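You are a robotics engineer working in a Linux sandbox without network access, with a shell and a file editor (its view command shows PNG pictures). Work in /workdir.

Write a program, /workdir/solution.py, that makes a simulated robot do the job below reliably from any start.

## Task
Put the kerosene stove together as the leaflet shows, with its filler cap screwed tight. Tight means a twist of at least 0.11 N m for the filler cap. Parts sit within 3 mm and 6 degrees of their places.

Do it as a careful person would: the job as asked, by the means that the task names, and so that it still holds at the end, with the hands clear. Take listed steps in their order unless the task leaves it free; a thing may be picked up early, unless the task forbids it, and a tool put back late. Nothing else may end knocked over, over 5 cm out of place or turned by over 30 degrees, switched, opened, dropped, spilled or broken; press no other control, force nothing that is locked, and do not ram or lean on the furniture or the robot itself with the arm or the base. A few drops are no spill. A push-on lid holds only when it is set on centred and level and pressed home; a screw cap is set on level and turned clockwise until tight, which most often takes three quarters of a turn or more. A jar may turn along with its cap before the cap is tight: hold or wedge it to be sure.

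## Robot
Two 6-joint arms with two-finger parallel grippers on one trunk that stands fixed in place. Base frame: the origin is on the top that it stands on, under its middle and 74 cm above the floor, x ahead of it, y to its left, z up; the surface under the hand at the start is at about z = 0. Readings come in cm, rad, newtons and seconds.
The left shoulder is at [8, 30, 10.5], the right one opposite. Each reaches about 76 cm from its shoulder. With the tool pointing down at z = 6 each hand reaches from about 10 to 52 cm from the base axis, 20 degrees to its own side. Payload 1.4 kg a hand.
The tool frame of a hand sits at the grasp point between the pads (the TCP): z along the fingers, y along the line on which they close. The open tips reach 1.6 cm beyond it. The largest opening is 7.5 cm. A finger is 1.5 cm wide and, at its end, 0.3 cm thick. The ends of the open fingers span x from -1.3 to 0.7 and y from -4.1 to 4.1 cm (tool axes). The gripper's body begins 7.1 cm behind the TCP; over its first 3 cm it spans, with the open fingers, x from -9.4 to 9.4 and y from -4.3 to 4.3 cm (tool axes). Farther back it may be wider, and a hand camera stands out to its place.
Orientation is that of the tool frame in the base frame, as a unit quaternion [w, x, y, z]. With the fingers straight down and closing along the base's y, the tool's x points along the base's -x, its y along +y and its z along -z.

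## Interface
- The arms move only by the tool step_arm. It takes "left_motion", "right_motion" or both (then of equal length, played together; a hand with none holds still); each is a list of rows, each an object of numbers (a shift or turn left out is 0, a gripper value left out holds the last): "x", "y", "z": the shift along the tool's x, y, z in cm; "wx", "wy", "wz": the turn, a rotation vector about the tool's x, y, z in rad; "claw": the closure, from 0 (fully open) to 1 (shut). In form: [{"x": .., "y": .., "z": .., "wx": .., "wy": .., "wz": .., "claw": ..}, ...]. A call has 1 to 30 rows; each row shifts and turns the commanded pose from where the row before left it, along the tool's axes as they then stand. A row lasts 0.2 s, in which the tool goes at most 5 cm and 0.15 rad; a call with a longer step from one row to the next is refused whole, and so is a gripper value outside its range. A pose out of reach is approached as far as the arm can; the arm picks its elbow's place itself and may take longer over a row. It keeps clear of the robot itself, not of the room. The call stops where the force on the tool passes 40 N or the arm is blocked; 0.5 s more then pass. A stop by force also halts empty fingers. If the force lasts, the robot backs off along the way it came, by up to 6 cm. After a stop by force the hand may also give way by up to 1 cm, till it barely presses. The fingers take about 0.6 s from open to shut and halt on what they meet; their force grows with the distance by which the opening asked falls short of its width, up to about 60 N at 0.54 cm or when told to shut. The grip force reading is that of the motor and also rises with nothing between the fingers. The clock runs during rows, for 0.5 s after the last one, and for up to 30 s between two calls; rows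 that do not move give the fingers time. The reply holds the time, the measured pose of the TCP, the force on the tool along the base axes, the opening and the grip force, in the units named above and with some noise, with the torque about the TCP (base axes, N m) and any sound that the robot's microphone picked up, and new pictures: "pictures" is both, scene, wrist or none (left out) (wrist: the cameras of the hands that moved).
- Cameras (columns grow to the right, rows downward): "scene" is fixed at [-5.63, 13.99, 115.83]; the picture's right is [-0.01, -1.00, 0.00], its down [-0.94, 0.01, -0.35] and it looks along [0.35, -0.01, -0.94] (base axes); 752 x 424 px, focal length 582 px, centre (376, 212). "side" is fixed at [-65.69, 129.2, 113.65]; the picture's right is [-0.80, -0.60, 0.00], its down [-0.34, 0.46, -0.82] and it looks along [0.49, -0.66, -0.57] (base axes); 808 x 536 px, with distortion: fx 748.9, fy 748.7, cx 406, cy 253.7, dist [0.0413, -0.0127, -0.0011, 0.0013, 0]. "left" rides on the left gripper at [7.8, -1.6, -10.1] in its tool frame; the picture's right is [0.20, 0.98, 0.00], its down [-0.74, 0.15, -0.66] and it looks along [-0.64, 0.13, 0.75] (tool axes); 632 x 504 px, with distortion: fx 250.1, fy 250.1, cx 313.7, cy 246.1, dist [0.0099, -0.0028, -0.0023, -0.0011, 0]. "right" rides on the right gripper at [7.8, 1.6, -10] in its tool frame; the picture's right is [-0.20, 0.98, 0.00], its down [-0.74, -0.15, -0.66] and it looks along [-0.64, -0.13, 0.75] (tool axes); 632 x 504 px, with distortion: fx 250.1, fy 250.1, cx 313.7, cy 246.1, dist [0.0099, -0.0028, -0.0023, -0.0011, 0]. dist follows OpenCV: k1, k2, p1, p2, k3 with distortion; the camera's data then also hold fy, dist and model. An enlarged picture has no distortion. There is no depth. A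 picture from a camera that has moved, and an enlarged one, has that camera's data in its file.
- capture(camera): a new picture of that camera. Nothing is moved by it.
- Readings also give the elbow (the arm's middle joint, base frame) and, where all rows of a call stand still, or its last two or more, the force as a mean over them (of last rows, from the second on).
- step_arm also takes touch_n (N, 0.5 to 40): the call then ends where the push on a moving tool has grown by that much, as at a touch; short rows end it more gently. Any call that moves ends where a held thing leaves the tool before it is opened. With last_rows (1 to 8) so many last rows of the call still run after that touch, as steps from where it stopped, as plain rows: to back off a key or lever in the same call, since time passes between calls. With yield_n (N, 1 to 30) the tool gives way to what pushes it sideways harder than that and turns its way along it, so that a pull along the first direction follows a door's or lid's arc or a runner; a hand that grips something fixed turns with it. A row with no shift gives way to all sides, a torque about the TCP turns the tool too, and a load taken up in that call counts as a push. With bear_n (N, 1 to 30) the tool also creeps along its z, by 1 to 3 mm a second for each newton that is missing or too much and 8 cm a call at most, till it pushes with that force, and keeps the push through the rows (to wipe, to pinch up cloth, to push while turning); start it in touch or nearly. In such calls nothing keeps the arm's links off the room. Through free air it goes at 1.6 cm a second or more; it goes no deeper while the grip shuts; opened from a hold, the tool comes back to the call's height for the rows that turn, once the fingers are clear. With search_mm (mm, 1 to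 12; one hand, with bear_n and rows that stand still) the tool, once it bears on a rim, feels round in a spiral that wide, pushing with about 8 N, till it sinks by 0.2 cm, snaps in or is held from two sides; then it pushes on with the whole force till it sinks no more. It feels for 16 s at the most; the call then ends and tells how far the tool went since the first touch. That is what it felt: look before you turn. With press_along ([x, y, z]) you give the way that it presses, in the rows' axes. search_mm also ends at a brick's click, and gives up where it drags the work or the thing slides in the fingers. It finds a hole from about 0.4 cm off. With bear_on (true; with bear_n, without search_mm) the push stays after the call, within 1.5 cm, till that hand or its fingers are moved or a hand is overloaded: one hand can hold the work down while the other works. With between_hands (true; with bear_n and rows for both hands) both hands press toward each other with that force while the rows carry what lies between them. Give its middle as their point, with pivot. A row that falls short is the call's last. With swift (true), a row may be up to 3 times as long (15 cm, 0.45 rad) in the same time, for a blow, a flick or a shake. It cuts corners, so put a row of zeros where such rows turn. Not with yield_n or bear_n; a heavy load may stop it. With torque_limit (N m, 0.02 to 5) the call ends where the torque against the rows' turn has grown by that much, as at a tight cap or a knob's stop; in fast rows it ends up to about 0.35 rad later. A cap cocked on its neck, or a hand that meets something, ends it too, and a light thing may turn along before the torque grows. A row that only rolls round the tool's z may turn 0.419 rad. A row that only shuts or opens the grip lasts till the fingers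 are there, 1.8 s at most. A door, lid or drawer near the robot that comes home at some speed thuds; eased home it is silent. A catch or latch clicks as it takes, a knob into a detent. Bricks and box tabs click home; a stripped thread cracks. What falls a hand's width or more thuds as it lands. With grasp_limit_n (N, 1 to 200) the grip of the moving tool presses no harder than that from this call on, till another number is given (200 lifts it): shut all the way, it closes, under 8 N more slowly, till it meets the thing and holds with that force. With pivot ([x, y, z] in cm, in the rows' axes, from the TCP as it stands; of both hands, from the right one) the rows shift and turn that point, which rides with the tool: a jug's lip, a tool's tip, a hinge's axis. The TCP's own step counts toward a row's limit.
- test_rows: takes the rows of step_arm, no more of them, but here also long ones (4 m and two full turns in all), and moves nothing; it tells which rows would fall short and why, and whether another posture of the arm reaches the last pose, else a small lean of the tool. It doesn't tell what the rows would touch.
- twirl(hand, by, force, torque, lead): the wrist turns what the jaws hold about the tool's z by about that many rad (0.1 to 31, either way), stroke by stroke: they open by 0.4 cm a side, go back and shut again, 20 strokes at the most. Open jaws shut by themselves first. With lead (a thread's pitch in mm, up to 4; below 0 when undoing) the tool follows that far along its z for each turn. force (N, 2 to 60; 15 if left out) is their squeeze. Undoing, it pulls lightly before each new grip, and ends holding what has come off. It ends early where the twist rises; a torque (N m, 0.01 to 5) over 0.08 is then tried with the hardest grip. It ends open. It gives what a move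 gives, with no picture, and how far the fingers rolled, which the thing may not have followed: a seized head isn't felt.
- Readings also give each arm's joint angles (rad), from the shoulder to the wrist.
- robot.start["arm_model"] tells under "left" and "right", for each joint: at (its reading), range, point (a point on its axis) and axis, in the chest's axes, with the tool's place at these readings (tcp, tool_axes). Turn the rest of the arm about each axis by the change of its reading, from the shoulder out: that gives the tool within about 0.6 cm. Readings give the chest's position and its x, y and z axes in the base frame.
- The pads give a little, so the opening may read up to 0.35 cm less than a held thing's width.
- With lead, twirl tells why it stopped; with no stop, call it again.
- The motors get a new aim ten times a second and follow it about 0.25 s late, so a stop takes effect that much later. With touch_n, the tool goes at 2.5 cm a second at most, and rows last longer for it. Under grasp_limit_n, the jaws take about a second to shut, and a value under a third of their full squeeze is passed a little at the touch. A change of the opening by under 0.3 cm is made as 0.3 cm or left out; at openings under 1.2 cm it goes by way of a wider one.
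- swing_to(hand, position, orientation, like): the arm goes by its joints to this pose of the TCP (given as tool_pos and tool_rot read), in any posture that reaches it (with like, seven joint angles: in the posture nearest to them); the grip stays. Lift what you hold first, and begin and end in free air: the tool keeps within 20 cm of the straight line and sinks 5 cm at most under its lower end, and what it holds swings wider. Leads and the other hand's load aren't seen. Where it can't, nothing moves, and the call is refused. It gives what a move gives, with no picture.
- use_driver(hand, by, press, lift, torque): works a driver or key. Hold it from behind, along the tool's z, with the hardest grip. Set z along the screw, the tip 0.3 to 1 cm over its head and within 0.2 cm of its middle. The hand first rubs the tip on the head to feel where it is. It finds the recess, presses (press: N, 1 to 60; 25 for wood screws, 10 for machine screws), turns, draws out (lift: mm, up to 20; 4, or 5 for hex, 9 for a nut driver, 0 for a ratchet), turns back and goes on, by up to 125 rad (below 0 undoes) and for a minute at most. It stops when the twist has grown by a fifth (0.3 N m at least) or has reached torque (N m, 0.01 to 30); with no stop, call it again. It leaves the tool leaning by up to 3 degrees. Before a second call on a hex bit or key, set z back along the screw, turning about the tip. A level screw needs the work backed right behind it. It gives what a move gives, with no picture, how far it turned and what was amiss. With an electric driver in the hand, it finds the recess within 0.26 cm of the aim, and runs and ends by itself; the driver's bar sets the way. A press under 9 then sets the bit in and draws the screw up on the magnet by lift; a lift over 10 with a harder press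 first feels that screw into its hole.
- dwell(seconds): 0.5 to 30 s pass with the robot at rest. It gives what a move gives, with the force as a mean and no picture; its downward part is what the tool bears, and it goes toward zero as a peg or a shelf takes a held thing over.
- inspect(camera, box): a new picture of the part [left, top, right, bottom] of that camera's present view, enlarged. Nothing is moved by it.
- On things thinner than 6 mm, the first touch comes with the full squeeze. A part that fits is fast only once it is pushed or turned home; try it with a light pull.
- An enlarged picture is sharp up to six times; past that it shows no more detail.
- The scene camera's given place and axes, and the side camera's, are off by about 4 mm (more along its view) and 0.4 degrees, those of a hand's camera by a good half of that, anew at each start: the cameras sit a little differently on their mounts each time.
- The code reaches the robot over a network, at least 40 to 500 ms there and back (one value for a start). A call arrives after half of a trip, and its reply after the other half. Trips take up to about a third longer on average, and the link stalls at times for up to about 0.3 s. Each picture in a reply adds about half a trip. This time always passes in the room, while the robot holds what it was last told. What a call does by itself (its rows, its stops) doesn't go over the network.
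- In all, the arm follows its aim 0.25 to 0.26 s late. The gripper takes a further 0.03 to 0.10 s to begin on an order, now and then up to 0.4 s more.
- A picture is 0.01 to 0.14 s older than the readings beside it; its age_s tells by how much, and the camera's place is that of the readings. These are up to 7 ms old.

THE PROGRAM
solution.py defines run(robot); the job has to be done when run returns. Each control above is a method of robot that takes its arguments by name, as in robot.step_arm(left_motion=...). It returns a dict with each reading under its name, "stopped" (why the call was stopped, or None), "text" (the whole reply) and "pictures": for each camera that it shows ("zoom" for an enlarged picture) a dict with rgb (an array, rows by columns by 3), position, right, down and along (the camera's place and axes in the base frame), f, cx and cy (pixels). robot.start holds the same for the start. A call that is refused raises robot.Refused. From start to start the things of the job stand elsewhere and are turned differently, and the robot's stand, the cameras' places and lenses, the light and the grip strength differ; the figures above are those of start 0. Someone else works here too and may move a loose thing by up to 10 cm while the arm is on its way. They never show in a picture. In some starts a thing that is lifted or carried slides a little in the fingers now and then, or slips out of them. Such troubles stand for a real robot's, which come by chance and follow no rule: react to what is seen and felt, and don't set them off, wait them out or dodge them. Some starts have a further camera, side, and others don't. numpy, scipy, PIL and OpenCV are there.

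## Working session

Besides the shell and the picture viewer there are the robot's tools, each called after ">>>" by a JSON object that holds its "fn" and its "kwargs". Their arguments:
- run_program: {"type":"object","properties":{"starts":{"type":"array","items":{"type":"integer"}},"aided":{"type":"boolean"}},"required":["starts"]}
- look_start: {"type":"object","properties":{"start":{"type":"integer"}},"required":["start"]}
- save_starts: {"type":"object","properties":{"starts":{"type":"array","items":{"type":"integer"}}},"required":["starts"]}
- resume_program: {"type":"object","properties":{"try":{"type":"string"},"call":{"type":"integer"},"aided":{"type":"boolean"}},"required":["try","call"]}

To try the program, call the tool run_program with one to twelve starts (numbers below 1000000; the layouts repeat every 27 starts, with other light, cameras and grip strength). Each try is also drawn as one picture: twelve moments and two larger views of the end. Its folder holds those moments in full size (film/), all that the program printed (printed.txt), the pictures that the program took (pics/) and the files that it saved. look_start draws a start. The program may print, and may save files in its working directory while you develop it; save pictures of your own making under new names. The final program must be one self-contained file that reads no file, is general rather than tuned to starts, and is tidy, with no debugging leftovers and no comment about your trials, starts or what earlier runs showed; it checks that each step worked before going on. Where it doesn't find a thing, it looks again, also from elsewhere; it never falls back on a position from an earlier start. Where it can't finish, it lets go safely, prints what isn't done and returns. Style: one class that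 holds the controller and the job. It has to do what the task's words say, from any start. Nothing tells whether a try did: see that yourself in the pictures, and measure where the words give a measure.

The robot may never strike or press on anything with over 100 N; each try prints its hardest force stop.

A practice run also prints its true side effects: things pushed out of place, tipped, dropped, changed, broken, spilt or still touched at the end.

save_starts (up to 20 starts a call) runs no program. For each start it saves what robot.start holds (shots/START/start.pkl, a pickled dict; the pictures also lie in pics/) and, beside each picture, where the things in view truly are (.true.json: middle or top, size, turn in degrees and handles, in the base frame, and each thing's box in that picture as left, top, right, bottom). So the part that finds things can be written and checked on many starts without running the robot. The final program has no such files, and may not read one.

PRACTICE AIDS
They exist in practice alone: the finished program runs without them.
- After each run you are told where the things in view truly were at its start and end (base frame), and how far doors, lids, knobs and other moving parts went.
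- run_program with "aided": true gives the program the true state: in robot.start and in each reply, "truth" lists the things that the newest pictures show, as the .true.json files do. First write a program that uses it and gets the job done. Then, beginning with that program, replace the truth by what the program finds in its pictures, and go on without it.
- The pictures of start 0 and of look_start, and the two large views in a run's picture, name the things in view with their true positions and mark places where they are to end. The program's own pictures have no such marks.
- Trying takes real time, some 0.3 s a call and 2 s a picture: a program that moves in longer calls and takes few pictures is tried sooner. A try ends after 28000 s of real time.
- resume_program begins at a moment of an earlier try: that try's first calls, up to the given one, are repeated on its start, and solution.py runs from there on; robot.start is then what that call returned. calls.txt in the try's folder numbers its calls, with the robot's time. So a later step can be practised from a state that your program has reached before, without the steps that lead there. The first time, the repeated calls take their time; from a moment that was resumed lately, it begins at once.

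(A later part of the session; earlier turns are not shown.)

```bash
cd /workdir/w; cat src/a_base.py
```

```text
"""Puts the kerosene stove together with two arms.

Every thing on the table is a known shape.  Its outline is matched to the edges in the
pictures, and one Kalman filter holds the poses of all things together with the errors
of the arms and cameras.  Lengths are in cm, angles in rad, poses are 4x4 matrices.
"""
from contextlib import suppress
from itertools import product

import cv2
import numpy as np
from scipy.optimize import linear_sum_assignment
from scipy.sparse.csgraph import dijkstra
from scipy.spatial.transform import Rotation

cv2.setNumThreads(1)


class Record:
    """A bundle of named values."""

    def __init__(self, **values):
        self.__dict__.update(values)


# ---------------------------------------------------------------- poses

def turn(axis, angle):
    """Turn about x, y or z (0, 1, 2); an array of angles gives an array of poses."""
    angle = np.asarray(angle, float)
    out = np.zeros(angle.shape + (4, 4))
    a, b = (axis + 1) % 3, (axis + 2) % 3
    out[..., axis, axis] = out[..., 3, 3] = 1
    out[..., a, a] = out[..., b, b] = np.cos(angle)
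    out[..., b, a] = np.sin(angle)
    out[..., a, b] = -np.sin(angle)
    return out


def shift(x=0.0, y=0.0, z=0.0):
    out = np.eye(4)
    out[:3, 3] = x, y, z
    return out


def planar(x, y, yaw=0.0, z=0.0):
    return shift(x, y, z) @ turn(2, yaw)


def inverse(pose):
    return np.linalg.inv(pose)


def to_pose(step):
    """Pose of a step given as rotation vector and shift."""
    out = shift(*step[3:])
    out[:3, :3] = Rotation.from_rotvec(step[:3]).as_matrix()
    return out


def to_step(pose):
    return np.concatenate([Rotation.from_matrix(pose[..., :3, :3]).as_rotvec(), pose[..., :3, 3]], -1)


def apply(pose, points):
    return np.asarray(points, float) @ np.swapaxes(pose[..., :3, :3], -1, -2) + (
        pose[..., None, :3, 3] if pose.ndim > 2 else pose[:3, 3])


def adjoint(pose):
    """Carries a small step from the pose's own axes into those it is given in."""
    out = np.zeros((6, 6))
    out[:3, :3] = out[3:, 3:] = pose[:3, :3]
    out[3:, :3] = np.cross(pose[:3, 3], pose[:3, :3].T).T
    return out


def lean(pose):
    """Angle between a pose's z axis and the vertical."""
    return np.arccos(np.clip(pose[..., 2, 2], -1, 1))


def polar(radius, angle):
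    return radius * np.cos(angle), radius * np.sin(angle)


def length(vectors):
    return np.linalg.norm(vectors, axis=-1)


# ---------------------------------------------------------------- the arms

SHOULDER = {"left": (6.0, 30.0, 10.5), "right": (6.0, -30.0, 10.5)}
SHOULDER_OFFSET, UPPER_ARM, FOREARM, ELBOW_BEND, WRIST = 2.0, 26.4, 25.224, 0.2402, 7.4
TOOL = (4.4, 0.0, 16.63)
JOINT_AXES = (2, 1, 1, 1, 0, 2)
JOINT_LOW = np.array([-2.58, -1.536, 0.4, -1.536, -1.45, -2.059])
JOINT_HIGH = np.array([2.58, 2.059, 3.0, 1.536, 1.45, 2.059])
JOINT_GIVE = np.array([0.01, 0.01, 0.016, 0.083, 0.09, 0.12]) / 100
JOINT_SCATTER = np.array([0.002, 0.002, 0.002, 0.0015, 0.0012, 0.0015])
JOINT_PLAY = 0.003
ENCODER_STEP = np.radians(0.1)
TUCKED = np.array([0.0, -0.45, 1.45, 1.4, 0.0, 0.0])
PARKED = {"left": np.array([2.35, 0.1, 1.3, 1.2, 0.0, 0.0]), "right": np.array([-2.35, 0.1, 1.3, 1.2, 0.0, 0.0])}
FULL_OPENING = 7.5
ROW_SHIFT, ROW_TURN = 4.95, 0.148


def links(stand, joints):
    """Frames of the six links and of the tool of an arm on this stand, for one posture or an array of them."""
    q = np.moveaxis(np.asarray(joints, float), -1, 0)
    base = stand @ turn(2, q[0])
    upper = base @ shift(SHOULDER_OFFSET) @ turn(1, q[1])
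    fore = upper @ shift(z=UPPER_ARM) @ turn(1, q[2] - ELBOW_BEND)
    pitch = fore @ shift(z=FOREARM) @ turn(1, q[3] + ELBOW_BEND)
    yaw = pitch @ shift(z=WRIST) @ turn(0, q[4])
    roll = yaw @ turn(2, q[5])
    return base, upper, fore, pitch, yaw, roll, roll @ shift(*TOOL)


def tool_pose(stand, joints):
    return links(stand, joints)[-1]


def joint_screws(stand, joints):
    """The small step of the hand, in base axes, that each joint makes."""
    return np.stack([adjoint(frame)[:, axis] for frame, axis in zip(links(stand, joints), JOINT_AXES)], 1)


def solve_joints(stand, pose):
    """Joint angles for tool poses; not a number where a pose is too far away."""
    pose = inverse(stand) @ pose
    wrist = pose[..., :3, 3] - pose[..., :3, :3] @ TOOL
    pan = np.arctan2(wrist[..., 1], wrist[..., 0])
    local = turn(2, -pan) @ pose
    pitch = np.arctan2(local[..., 0, 2], local[..., 2, 2])
    pitch = (pitch + 1.5) % (2 * np.pi) - 1.5
    yaw = -np.arcsin(np.clip(local[..., 1, 2], -1, 1))
    rest = turn(0, -yaw) @ turn(1, -pitch) @ local
    out = length(wrist[..., :2]) - SHOULDER_OFFSET - WRIST * np.sin(pitch)
    up = wrist[..., 2] - WRIST * np.cos(pitch)
    cosine = (out ** 2 + up ** 2 - UPPER_ARM ** 2 - FOREARM ** 2) / (2 * UPPER_ARM * FOREARM)
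    bend = np.arccos(np.where(abs(cosine) < 1, cosine, np.nan))
    upper = np.arctan2(out, up) - np.arctan2(FOREARM * np.sin(bend), UPPER_ARM + FOREARM * np.cos(bend))
    elbow = bend + ELBOW_BEND
    return np.stack([pan, upper, elbow, pitch - upper - elbow, yaw,
                     np.arctan2(rest[..., 1, 0], rest[..., 0, 0])], -1)


def joint_room(joints):
    """Distance of postures from the nearest joint stop."""
    return np.nan_to_num(np.minimum(joints - JOINT_LOW, JOINT_HIGH - joints).min(-1), nan=-1.0)


def gravity_load(joints):
    """Rough share of the arm's weight on shoulder, elbow and wrist."""
    _, upper, fore, pitch, _, _, tool = links(np.eye(4), joints)
    ahead = [*polar(1, joints[0]), 0]
    shoulder, elbow, wrist = (frame[:3, 3] @ ahead for frame in (upper, fore, pitch))
    hand = apply(tool, (-3, 0, -13)) @ ahead
    return np.array([hand + 0.8 * wrist + 1.5 * elbow - 3.3 * shoulder,
                     hand + 0.6 * wrist - 1.6 * elbow, hand - wrist]) / 30


def joint_lag(joints):
    """How far friction holds each joint behind its command."""
    return np.array([0.0052, 0.0033 + 0.004 * abs(gravity_load(joints)[0]), 0.0095, 0.008, 0.006, 0.0065])


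def read_tool(reply, side):
    pose = shift(*reply[side + "_tool_pos"])
    pose[:3, :3] = Rotation.from_quat(np.roll(reply[side + "_tool_rot"], -1)).as_matrix()
    return pose


def read_joints(reply, side):
    angles = reply[side + "_joint angles"]
    sign = -1 if side == "left" else 1
    return np.array([sign * angles[0], angles[1], angles[3], angles[4],
                     sign * (angles[5] - np.pi / 2), sign * angles[6]])


def wrist_reach(joints):
    """Distance of the wrist from the axis of the arm's base; near zero, rows cannot steer the arm."""
    upper, fore, pitch = np.moveaxis(np.cumsum(joints[..., 1:4], -1), -1, 0)
    return SHOULDER_OFFSET + UPPER_ARM * np.sin(upper) + FOREARM * np.sin(fore - ELBOW_BEND) + WRIST * np.sin(pitch)


def raised(stand, joints, height):
    """A posture with the hand so much higher, and as little turned as the joints allow."""
    above = solve_joints(stand, shift(z=height) @ tool_pose(stand, joints))
    if np.isnan(above).any() or wrist_reach(above) < 6:
        above = joints - (0, height / 45, 0, 0, 0, 0)
    return np.clip(above, np.minimum(JOINT_LOW + 0.08, joints), np.maximum(JOINT_HIGH - 0.08, joints))


def densely(postures, step):
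    return np.vstack([postures[:1]] + [np.linspace(a, b, int(abs(b - a).max() / step) + 2)[1:]
                                       for a, b in zip(postures, postures[1:])])


def shortest_way(stops, is_clear):
    """The postures that lead from the first of these to the second by clear legs, or None."""
    stops = stops[is_clear(stops) | (np.arange(len(stops)) < 2)]
    lengths = length((stops[:, None] - stops) * (1.5, 1.5, 1.5, 1, 1, 0.6)) + 0.2
    checked = set()
    for _ in range(250):
        following = dijkstra(lengths, indices=1, return_predecessors=True)[1]
        if following[0] < 0:
            break
        way = [0]
        while way[-1] != 1:
            way.append(following[way[-1]])
        for leg in sorted(set(zip(way, way[1:])) - checked):
            if not is_clear(densely(stops[list(leg)], 0.025)).all():
                lengths[leg] = lengths[leg[::-1]] = np.inf
                break
            checked.add(leg)
        else:
            return stops[way[1:]]
    return None


def paced(stand, postures, pace):
    """Postures for successive rows along a way, starting and ending gently; pace 1 is the top speed."""
    dense = densely(postures, 0.03)
    poses = tool_pose(stand, dense)
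    steps = to_step(inverse(poses[:-1]) @ poses[1:])
    effort = np.maximum(length(steps[:, :3]) / ROW_TURN, length(steps[:, 3:]) / ROW_SHIFT) / pace
    effort = np.cumsum(np.r_[0, np.maximum(effort, abs(np.diff(dense, axis=0)).max(1) / 0.3) + 1e-9])
    count = int(effort[-1] + 1 + min(effort[-1], 2))
    speeds = np.minimum(np.minimum(np.arange(1, count + 1) / 2, np.arange(count, 0, -1) / 3), 1)
    reached = np.cumsum(np.r_[0, speeds]) / speeds.sum() * effort[-1]
    return np.stack([np.interp(reached, effort, joint) for joint in dense.T], 1)


def rows_between(start, end):
    """Rows of step_arm that take the commanded pose from one place to another."""
    step = to_step(inverse(start) @ end)
    count = int(max(length(step[:3]) / ROW_TURN, length(step[3:]) / ROW_SHIFT)) + 1
    poses = np.array([to_pose(step * k / count) for k in range(count + 1)])
    return [dict(zip(("wx", "wy", "wz", "x", "y", "z"), row.tolist())) for row in to_step(inverse(poses[:-1]) @ poses[1:])]


# ---------------------------------------------------------------- shapes

def make_shape(rings=(), lines=(), rods=(), solids=(), boxes=(), spacing=0.25):
    """A thing in its own axes.

    Edges: rings (x, y, r, z), lines (start, end), sides of rods (x, y, r, z0, z1).
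    Matter: solids (x, y, inner r, outer r, z0, z1), boxes (pose, half sizes).
    """
    points, tangents = [np.zeros((0, 3))], [np.zeros((0, 3))]
    for x, y, radius, z in rings:
        angles = np.linspace(0, 2 * np.pi, int(np.clip(2 * np.pi * radius / spacing, 16, 72)), endpoint=False)
        points.append(np.c_[(*polar(radius, angles), 0 * angles)] + (x, y, z))
        tangents.append(np.c_[(*polar(1, angles + np.pi / 2), 0 * angles)])
    for start, end in lines:
        on_line, along = sample_line(start, end, spacing)
        points.append(on_line)
        tangents.append(along)
    solids = np.array(solids, float).reshape(-1, 6)
    pieces = [np.vstack([np.c_[(*polar(outer, np.arange(12) * np.pi / 6), np.full(12, z))] + (x, y, 0)
                         for z in (z0, z1)]) for x, y, _, outer, z0, z1 in solids]
    pieces += [apply(pose, np.array(list(product((-1, 1), repeat=3))) * half) for pose, half in boxes]
    hull = np.vstack(pieces or points)
    return Record(points=np.vstack(points), tangents=np.vstack(tangents), rods=rods, solids=solids, boxes=boxes,
                  spacing=spacing, pieces=pieces, hull=hull, radius=length(hull[:, :2]).max(), height=hull[:, 2].max())


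def sample_line(start, end, spacing):
    span = np.subtract(end, start, dtype=float)
    count = int(np.clip(length(span) / spacing, 2, 30))
    return start + (np.arange(count)[:, None] + 0.5) / count * span, np.tile(span / length(span), (count, 1))


def frame_lines(half_x, half_y, z, pose=np.eye(4)):
    corners = apply(pose, [(half_x * a, half_y * b, z) for a, b in ((-1, -1), (1, -1), (1, 1), (-1, 1))])
    return list(zip(corners, np.roll(corners, 1, 0)))


def block_lines(half_x, half_y, z0, z1):
    posts = [((half_x * a, half_y * b, z0), (half_x * a, half_y * b, z1)) for a, b in product((-1, 1), repeat=2)]
    return frame_lines(half_x, half_y, z0) + frame_lines(half_x, half_y, z1) + posts


def block(half_x, half_y, z0, z1, pose=np.eye(4)):
    return pose @ shift(z=(z0 + z1) / 2), np.array([half_x, half_y, (z1 - z0) / 2])


def sleeve_shape(inner, outer, height):
    return make_shape(rings=[(0, 0, r, z) for r in (inner, outer) for z in (0, height)],
                      rods=[(0, 0, outer, 0, height)], solids=[(0, 0, inner, outer, 0, height)])


def rack_shape(half_x, half_y, height):
    return make_shape(lines=block_lines(half_x, half_y, 0, height), boxes=[block(half_x, half_y, 0, height)], spacing=0.5)


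def finger_shape(opening):
    """The outline of the two fingers as the hand's camera sees it."""
    lines = []
    for side in (-1, 1):
        corners = [(x, side * (opening / 2 + y), z) for x, y, z in FINGER_OUTLINE]
        lines += list(zip(corners, corners[1:]))
    return make_shape(lines=lines)


FINGER_OUTLINE = ((-4.19, 0, -3.6), (-1.65, 0, 0.19), (-0.44, 0, 1.57), (0.58, 0, 1.6), (0.72, 0.23, 1.49),
                  (0.86, 0.64, -1.39), (1.01, 1.73, -4.4))
FINGER_TIP = 1.6

TANK_TOP, BURNER_FLOOR, BURNER_TOP, NECK_TOP, SOCKET_TOP = 6.07, 8.58, 8.7, 10.4, 9.14
CAP_LOOSE, CAP_TIGHT = 10.05, 9.63
FILLER = (0.0, -10.13)
WICK_HOLES = [polar(4.26, np.radians(22.5 + 45 * k)) for k in range(8)]
SOCKETS = [polar(9.93, np.radians(90 + 120 * k)) for k in range(3)]
SLOTS = [turn(2, np.radians(30 + 120 * k)) @ shift(9.33) for k in range(3)]
WICK_RACK_HOLES = [(3.6 * (i - 1.5), 4.4 * (j - 0.5)) for j in range(2) for i in range(4)]
LEG_RACK_HOLES = [(4.0 * (i - 1), 0.0) for i in range(3)]
RACK_FLOOR = 0.82
LEAFLET_BOARD = shift(z=0.5) @ turn(1, -np.radians(60)) @ shift(14.8)

SHAPES = {
    "tank": make_shape(
        rings=[(0, 0, 12, 6.07), (0, 0, 8.04, 6.07), (0, 0, 8.04, 8.7), (0, 0, 7.05, 9.41), (0, 0, 7.33, 8.7),
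               (0, 0, 5.22, 9.38), (0, 0, 5.49, 8.7), (0, 0, 2.18, 9.64), (0, 0, 2.42, 8.7),
               (*FILLER, 0.78, NECK_TOP), (*FILLER, 1.38, 9.33)]
        + [(*at, 0.65, 8.62) for at in WICK_HOLES]
        + [(*at, r, z) for at in SOCKETS for r, z in ((1.13, SOCKET_TOP), (0.72, 9.05))],
        rods=[(*at, 1.13, 6.07, SOCKET_TOP) for at in SOCKETS + [FILLER]],
        solids=[(0, 0, 0, 12, 0, 6.07), (0, 0, 0, 8.04, 6, 8.6), (0, 0, 7.0, 7.1, 8.5, 9.41),
                (0, 0, 5.17, 5.27, 8.5, 9.38), (0, 0, 0, 2.18, 8.5, 9.64), (*FILLER, 0, 1.0, 6, NECK_TOP),
                (*FILLER, 0, 1.38, 9.1, 9.33)] + [(*at, 0, 1.13, 6, 9.02) for at in SOCKETS]),
    "plate": make_shape(
        rings=[(0, 0, 12.5, 2.1), (0, 0, 12.2, 2.1), (0, 0, 12.5, 0), (0, 0, 6.55, 0.5), (0, 0, 6.55, 0)]
        + [(*at, 0.5, 0.5) for at in SOCKETS],
        lines=[line for slot in SLOTS for half in ((2.26, 0.68), (2.56, 0.97)) for line in frame_lines(*half, 1.26, slot)],
        solids=[(0, 0, 12.2, 12.5, 0, 2.1), (0, 0, 6.55, 12.5, 0, 0.5)],
        boxes=[block(2.56, 0.97, 0.4, 1.26, slot) for slot in SLOTS], spacing=0.35),
    "drum": sleeve_shape(7.52, 7.8, 7.8),
    "wide sleeve": sleeve_shape(5.63, 5.92, 9.8),
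    "narrow sleeve": sleeve_shape(2.53, 2.82, 11.4),
    "spreader": make_shape(rings=[(0, 0, 3.58, 1.3), (0, 0, 0.79, 1.47), (0, 0, 0.7, 2.97)],
                           rods=[(0, 0, 0.79, 1.47, 2.8)],
                           solids=[(0, 0, 0, 3.58, 1.0, 1.3), (0, 0, 0, 0.79, 0, 2.9), (0, 0, 0, 2.3, 0, 1.0)]),
    "cap": make_shape(rings=[(0, 0, 1.52, 1.46), (0, 0, 1.57, 0)], rods=[(0, 0, 1.57, 0, 1.3)],
< truncated lines 348-451 >
...h in half)))) for pose, half in shape.boxes]
    for x, y, inner, outer, z0, z1 in shape.solids:
        for radius, z in product(levels(inner, outer) if outer - inner > 2 else [outer], levels(z0, z1)):
            angles = np.linspace(0, 2 * np.pi, int(2 * np.pi * radius / spacing) + 2)[1:]
            points.append(np.c_[(*polar(radius, angles), 0 * angles)] + (x, y, z))
    points = np.vstack(points)
    return np.c_[points, np.full(len(points), 0.2)]


def moved_balls(pose, balls):
    centres = apply(pose, balls[:, :3])
    return np.concatenate([centres, np.broadcast_to(balls[:, 3:], centres.shape[:-1] + (1,))], -1)


def arm_balls(stand, joints, in_hand):
    """Balls in base axes that cover an arm and what is in its hand, for each of these postures."""
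    _, upper, fore, pitch, _, _, tool = links(stand, joints)
    return np.concatenate([moved_balls(tool, in_hand), moved_balls(pitch, WRIST_BALLS),
                           moved_balls(fore, FOREARM_BALLS), moved_balls(upper, UPPER_ARM_BALLS)], -2)


def body_gap(stand, joints, in_hand):
    """How far an arm keeps from the guarded room around the body, and its hand from its own upper arm."""
    _, upper, *_, tool = links(stand, joints)
    balls = arm_balls(stand, joints, in_hand[:HAND_BALLS])[..., :-len(UPPER_ARM_BALLS), :]
    gaps = distance_to(GUARDED, balls[..., :3].reshape(-1, 3)).reshape(balls.shape[:-1]) - balls[..., 3]
    near, axis = apply(inverse(upper) @ tool, in_hand[:, :3]), np.array([-3.6, 0, 25.5])
    along = np.clip(near @ axis / (axis @ axis), 0, 1)[..., None] * axis
    return np.minimum(gaps.min(-1), (length(near - along) - in_hand[:, 3] - 4.45).min(-1))


FINGER_SECTIONS = ((1.45, -0.55, 0.3), (1.0, -0.95, 0.4), (0.45, -1.45, 0.5), (-0.2, -2.1, 0.58), (-0.95, -2.75, 0.68),
                   (-1.8, -3.5, 0.9), (-2.8, -4.5, 1.25), (-4.0, -5.7, 1.7), (-5.3, -8.0, 2.2), (-6.8, -9.7, 2.5))
WRIST_BALLS = np.array([(0, 0, 0, 3.5), (-4.5, 0, 3, 3), (-3.5, 0, WRIST, 3.3), (-7, 0, WRIST, 3.5)])
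FOREARM_BALLS = np.array([(-0.08 * (FOREARM - z), 0, z, 4.2) for z in (0, 5, 10, 15, 20)])
UPPER_ARM_BALLS = np.array([(0, 0, z, 3.5) for z in (14, 18, 22)])
HAND_BALLS = len(hand_balls(0))


# ---------------------------------------------------------------- pictures

def camera_pose(picture):
    u, _, v = np.linalg.svd(np.c_[picture["right"], picture["down"], picture["along"]])
    pose = shift(*picture["position"])
    pose[:3, :3] = u @ v
    return pose


def make_view(picture, camera):
    return Record(rgb=picture["rgb"], camera=camera, dist=picture.get("dist"), blocked=None,
                  focal=np.array([picture["f"], picture.get("fy", picture["f"])], float),
                  centre=np.array([picture["cx"], picture["cy"]], float) - 0.5)


def project(view, points):
    """Pixels of points given in the camera's axes."""
    flat = points[..., :2] / np.maximum(points[..., 2:], 1e-3)
    if view.dist is not None:
        k1, k2, p1, p2 = view.dist[:4]
        x, y = flat[..., 0], flat[..., 1]
        square = np.minimum(x * x + y * y, 4)
        gain = 1 + k1 * square + k2 * square ** 2
        flat = np.stack([x * gain + 2 * p1 * x * y + p2 * (square + 2 * x * x),
                         y * gain + p1 * (square + 2 * y * y) + 2 * p2 * x * y], -1)
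    return view.centre + view.focal * flat


def pick_pixels(image, pixels):
    """Image values at an array of rows of pixels."""
    return cv2.remap(image, pixels.astype(np.float32), None, cv2.INTER_LINEAR)


def channel_mean(image):
    return (image[..., 0] + image[..., 1] + image[..., 2]) / 3


def gradients(rgb):
    """Colour gradients along columns and rows, relative to the brightness nearby."""
    image = cv2.GaussianBlur(rgb.astype(np.float32), (0, 0), 0.9)
    level = cv2.blur(channel_mean(image), (31, 31))[..., None] + 25
    return cv2.Sobel(image, -1, 1, 0, scale=1 / 8) / level, cv2.Sobel(image, -1, 0, 1, scale=1 / 8) / level


def edge_field(gx, gy, faint=0.03):
    """Direction of the edges as a doubled angle, of length one at a clear edge."""
    xx, xy, yy = channel_mean(gx * gx), channel_mean(gx * gy), channel_mean(gy * gy)
    return np.dstack([xx - yy, 2 * xy]) / (xx + yy + faint ** 2)[..., None]


def doubled(normals):
    return np.c_[normals[:, 0] ** 2 - normals[:, 1] ** 2, 2 * normals[:, 0] * normals[:, 1]]


def edge_geometry(view, pose, points, tangents):
    """Pixels and normals of edge points, and how the pixels move with a small step of the pose."""
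    pixels = project(view, apply(pose, points))
    moves = np.stack([project(view, apply(pose, points + 1e-3 * axis)) - pixels for axis in np.eye(3)], -1) * 1e3
    along = np.einsum("nij,nj->ni", moves, tangents)
    normals = np.c_[-along[:, 1], along[:, 0]] / (length(along)[:, None] + 1e-9)
    return pixels, normals, np.concatenate([np.cross(points[:, None], moves), moves], -1)


def nearest_edges(grads, pixels, normals, reach):
    """Offset along each normal to the best edge within reach, and that edge's weight."""
    offsets = np.arange(-np.ceil(2 * reach) - 1, np.ceil(2 * reach) + 2) / 2
    line = pixels[:, None] + offsets[:, None] * normals[:, None]
    aside = np.c_[normals[:, 1], -normals[:, 0]][:, None]
    gx, gy = (sum(pick_pixels(grad, line + k * aside) for k in (-1.2, 0, 1.2)) / 3 for grad in grads)
    across = np.sqrt(channel_mean((gx * normals[:, None, :1] + gy * normals[:, None, 1:]) ** 2))
    whole = np.sqrt(channel_mean(gx * gx + gy * gy))
    middle = across[:, 1:-1]
    peak = (middle >= across[:, :-2]) & (middle > across[:, 2:]) & (middle > 0.012) & (middle > 0.85 * whole[:, 1:-1])
    merit = peak * np.sqrt(middle) * np.exp(-(offsets[1:-1] / reach) ** 2)
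    best, rows = merit.argmax(1) + 1, np.arange(len(pixels))
    before, at, after = (across[rows, best + k] for k in (-1, 0, 1))
    found = merit.max(1) > 0
    offset = offsets[best] + 0.25 * (before - after) / np.minimum(before - 2 * at + after, -1e-9)
    return np.where(found, offset, 0), found * np.minimum(at / 0.04, 1)


def search_step(field, pixels, normals, moves, spread):
    """The step of a pose, drawn from its covariance, that lays its outline best on the edges."""
    every = slice(None, None, len(pixels) // 250 + 1)
    pixels, wanted, moves = pixels[every], doubled(normals[every]).astype(np.float32), moves[every]
    root = np.linalg.cholesky(spread)
    scale = np.sqrt(((moves @ root) ** 2).sum((1, 2)).mean())
    slopes = np.concatenate([moves @ root, pixels[..., None]], -1).transpose(1, 0, 2).astype(np.float32)
    random = np.random.default_rng(0)
    draws = random.normal(size=(int(np.clip(30 * scale ** 2, 300, 5000)), 6)) * 1.4
    for blur in [b for b in (5.0, 3.0) if scale > 2 * b] + [2.0, 1.3, 0.8, 0.8]:
        spots = slopes @ np.c_[draws, np.ones(len(draws))].T.astype(np.float32)
        found = cv2.remap(cv2.GaussianBlur(field, (0, 0), blur), spots[0], spots[1], cv2.INTER_LINEAR)
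        merit = (wanted[:, 0] @ found[..., 0] + wanted[:, 1] @ found[..., 1]) / len(wanted)
        best = draws[np.argsort(0.002 * (draws ** 2).sum(1) - merit)[:16]]
        draws = np.vstack([best, np.repeat(best, 40, 0) + random.normal(size=(640, 6)) * min(0.6, blur / scale)])
    return root @ best[0]


def match_outline(view, pose, spread, points, tangents):
    """Fits edge points to a view, starting from a pose in camera axes with the given covariance.

    Returns the step to the best pose, the information gained and the share of points on an edge.
    """
    pixels, normals, moves = edge_geometry(view, pose, points, tangents)
    doubt = np.sqrt(np.einsum("nij,jk,nik->n", moves, spread, moves).mean())
    margin = 3.5 * doubt + 25
    low = np.maximum(pixels.min(0) - margin, 0).astype(int)
    high = (pixels.max(0) + margin).astype(int)
    grads = gradients(view.rgb[low[1]:high[1], low[0]:high[0]])
    step = search_step(edge_field(*grads), pixels - low, normals, moves, spread) if doubt > 1 else np.zeros(6)
    prior = np.linalg.inv(spread)
    for reach in (3.5, 2.5, 2.0, 1.5, 1.5):
        pixels, normals, moves = edge_geometry(view, pose @ to_pose(step), points, tangents)
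        offset, strength = nearest_edges(grads, pixels - low, normals, reach)
        slopes = np.einsum("ni,nij->nj", normals, moves)
        change = np.zeros(6)
        for _ in range(4):
            weight = strength / (1 + ((offset - slopes @ change) / (0.35 * reach)) ** 2)
            information = slopes.T @ (slopes * weight[:, None])
            change = np.linalg.solve(information + prior, slopes.T @ (weight * offset) - prior @ step)
        step = step + change
    share = np.mean(np.sqrt(strength) * (abs(offset - slopes @ change) < 0.9))
    return Record(step=step, information=information, share=share, surprise=step @ prior @ step, count=len(points))


def finger_mask(view, tool, opening):
    """The pixels that the gripper covers; the tool's pose is given in camera axes."""
    bodies = [[(x, y, z) for x in (-9.7, 1.3) for y in (-10, 10) for z in (-5.7, -7.5)]]
    for side, levels in product((-1, 1), (((1.7, -0.8, 0.35), (-1.2, -3.2, 0.8)), ((-1.2, -3.2, 0.8), (-6, -7.5, 2.9)))):
        bodies.append([(x, side * (opening / 2 + y), z) for z, back, thick in levels for x in (back, 0.85)
                       for y in (0, thick)])
    mask = np.zeros(view.rgb.shape[:2], np.uint8)
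    for body in (apply(tool, body) for body in bodies):
        if (body[:, 2] > 0.1 * length(body)).all():
            cv2.fillConvexPoly(mask, cv2.convexHull(project(view, body).round().astype(np.int32)), 1)
    return cv2.dilate(mask, np.ones((5, 5), np.uint8)) > 0


def in_picture(view, pixels, border=4):
    size = np.array(view.rgb.shape[1::-1])
    inside = ((pixels > border) & (pixels < size - 1 - border)).all(-1)
    if view.blocked is not None:
        spot = np.clip(pixels.round(), 0, size - 1).astype(int)
        inside &= ~view.blocked[spot[..., 1], spot[..., 0]]
    return inside


MAP_STEP = 0.3
MAP_X, MAP_Y = np.arange(-18, 90, MAP_STEP), np.arange(-96, 96, MAP_STEP)
MAP_PLACES = np.dstack(np.meshgrid(MAP_X, MAP_Y))


def from_above(view, pose, height):
    """A view's picture as a map of the level at this height, at twice the maps' resolution."""
    x, y = np.meshgrid(*(np.linspace(axis[0] - MAP_STEP / 4, axis[-1] + MAP_STEP / 4, len(axis) // 4)
                         for axis in (MAP_X, MAP_Y)))
    size = 2 * len(MAP_X), 2 * len(MAP_Y)
    points = apply(inverse(pose), np.dstack([x, y, np.full_like(x, height)]))
    pixels = np.where(points[..., 2:] > 0.5 * length(points[..., :2])[..., None], project(view, points), -1e5)
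    grid = np.dstack(np.meshgrid(*(np.linspace(0, coarse - 1, fine) for coarse, fine in zip(x.shape[::-1], size))))
    pixels = pick_pixels(pixels.astype(np.float32), grid)
    seen = np.ones(view.rgb.shape[:2], np.uint8) if view.blocked is None else np.uint8(~view.blocked)
    return pick_pixels(view.rgb, pixels), cv2.erode(pick_pixels(seen, pixels), np.ones((7, 7), np.uint8))


def to_map(image):
    return cv2.resize(image, (len(MAP_X), len(MAP_Y)), interpolation=cv2.INTER_AREA)


def edge_map(view, pose, height):
    """Edge field and colours of a view as seen from above."""
    rgb, seen = from_above(view, pose, height)
    return to_map(edge_field(*gradients(rgb)) * seen[..., None]), to_map(rgb)


def foreign_hue(rgb, floor):
    """How far each place of a floor differs from the floor's usual hue, from 0 to 1; shadows hardly count."""
    logs = np.log(rgb.astype(np.float32) + 6)
    hues = logs - channel_mean(logs)[..., None]
    apart = length(hues - np.median(hues[floor], 0))
    usual = np.median(apart[floor])
    return np.clip((apart - 2 * usual) / (0.15 + 2 * usual), 0, 1) * floor


def patch_merit(foreign, pieces, yaw):
    """How well convex pieces, turned by yaw, cover a patch of foreign hue and no more, at each place of a map."""
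    size = 2 * int(length(np.vstack(pieces)[:, :2]).max() / MAP_STEP) + 9
    fine = np.zeros((5 * size, 5 * size), np.float32)
    for piece in pieces:
        corners = 5 * (apply(turn(2, yaw), piece)[:, :2] / MAP_STEP + size / 2)
        cv2.fillConvexPoly(fine, cv2.convexHull(corners.astype(np.int32)), 1)
    inside = cv2.resize(fine, (size, size), interpolation=cv2.INTER_AREA)
    around = cv2.dilate(inside, cv2.getStructuringElement(cv2.MORPH_ELLIPSE, (7, 7))) - inside
    return cv2.filter2D(foreign, -1, inside / inside.sum() - around / around.sum(), borderType=cv2.BORDER_CONSTANT)


def level_merit(field, points, tangents, yaw):
    """How well a level outline, turned by yaw, lies on the edges at each place of an edge map."""
    spots = np.round(apply(turn(2, yaw), points)[:, :2] / MAP_STEP).astype(int)
    half, (rows, columns) = abs(spots).max(), field.shape[:2]
    planes = cv2.split(cv2.copyMakeBorder(field, half, half, half, half, cv2.BORDER_CONSTANT))
    merit = np.zeros((rows, columns), np.float32)
    for (x, y), weights in zip(spots + half, doubled(apply(turn(2, yaw + np.pi / 2), tangents)) / len(points)):
        for plane, weight in zip(planes, weights):
            cv2.scaleAdd(plane[y:y + rows, x:x + columns], weight, merit, merit)
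    return merit


def turning_merit(merit_at, turns):
    """Maps of the best merit over these turns, and of that turn."""
    best, yaws = np.zeros((2, len(MAP_Y), len(MAP_X)), np.float32)
    for yaw in turns:
        merit = merit_at(yaw)
        yaws[merit > best] = yaw
        best = np.maximum(best, merit)
    return best, yaws


def best_turn(view, camera, pose, points, tangents):
    """Turns the pose of a round thing until its holes and sockets lie on edges."""
    seen = inverse(camera) @ pose
    pixels = project(view, apply(seen, points))
    low, high = np.maximum(pixels.min(0) - 20, 0).astype(int), np.maximum(pixels.max(0) + 20, 20).astype(int)
    low = np.minimum(low, np.array(view.rgb.shape[1::-1]) - 20)
    field = cv2.GaussianBlur(edge_field(*gradients(view.rgb[low[1]:high[1], low[0]:high[0]])), (0, 0), 1)

    def merit(yaw):
        pixels, normals, _ = edge_geometry(view, seen @ turn(2, yaw), points[::2], tangents[::2])
        return (pick_pixels(field, (pixels - low)[None])[0] * doubled(normals)).sum()

    return pose @ turn(2, max(np.radians(np.arange(-180, 180, 1.5)), key=merit))


def peaks(merit, yaws, count, apart=1.5):
    """The highest peaks of a merit map, each as a pose on the table and its merit."""
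    size = int(2 * apart / MAP_STEP) | 1
    rows, columns = np.nonzero((merit >= cv2.dilate(merit, np.ones((size, size), np.uint8))) & (merit > 0.03))
    order = np.argsort(-merit[rows, columns])[:count]
    return [(planar(MAP_X[j], MAP_Y[i], yaws[i, j]), merit[i, j]) for i, j in zip(rows[order], columns[order])]


def paint(mask, points, value):
    """Fills the hull of points of the table in a map."""
    spots = np.round((points[:, :2] - (MAP_X[0], MAP_Y[0])) / MAP_STEP).astype(np.int32)
    cv2.fillConvexPoly(mask, cv2.convexHull(spots), value)
```

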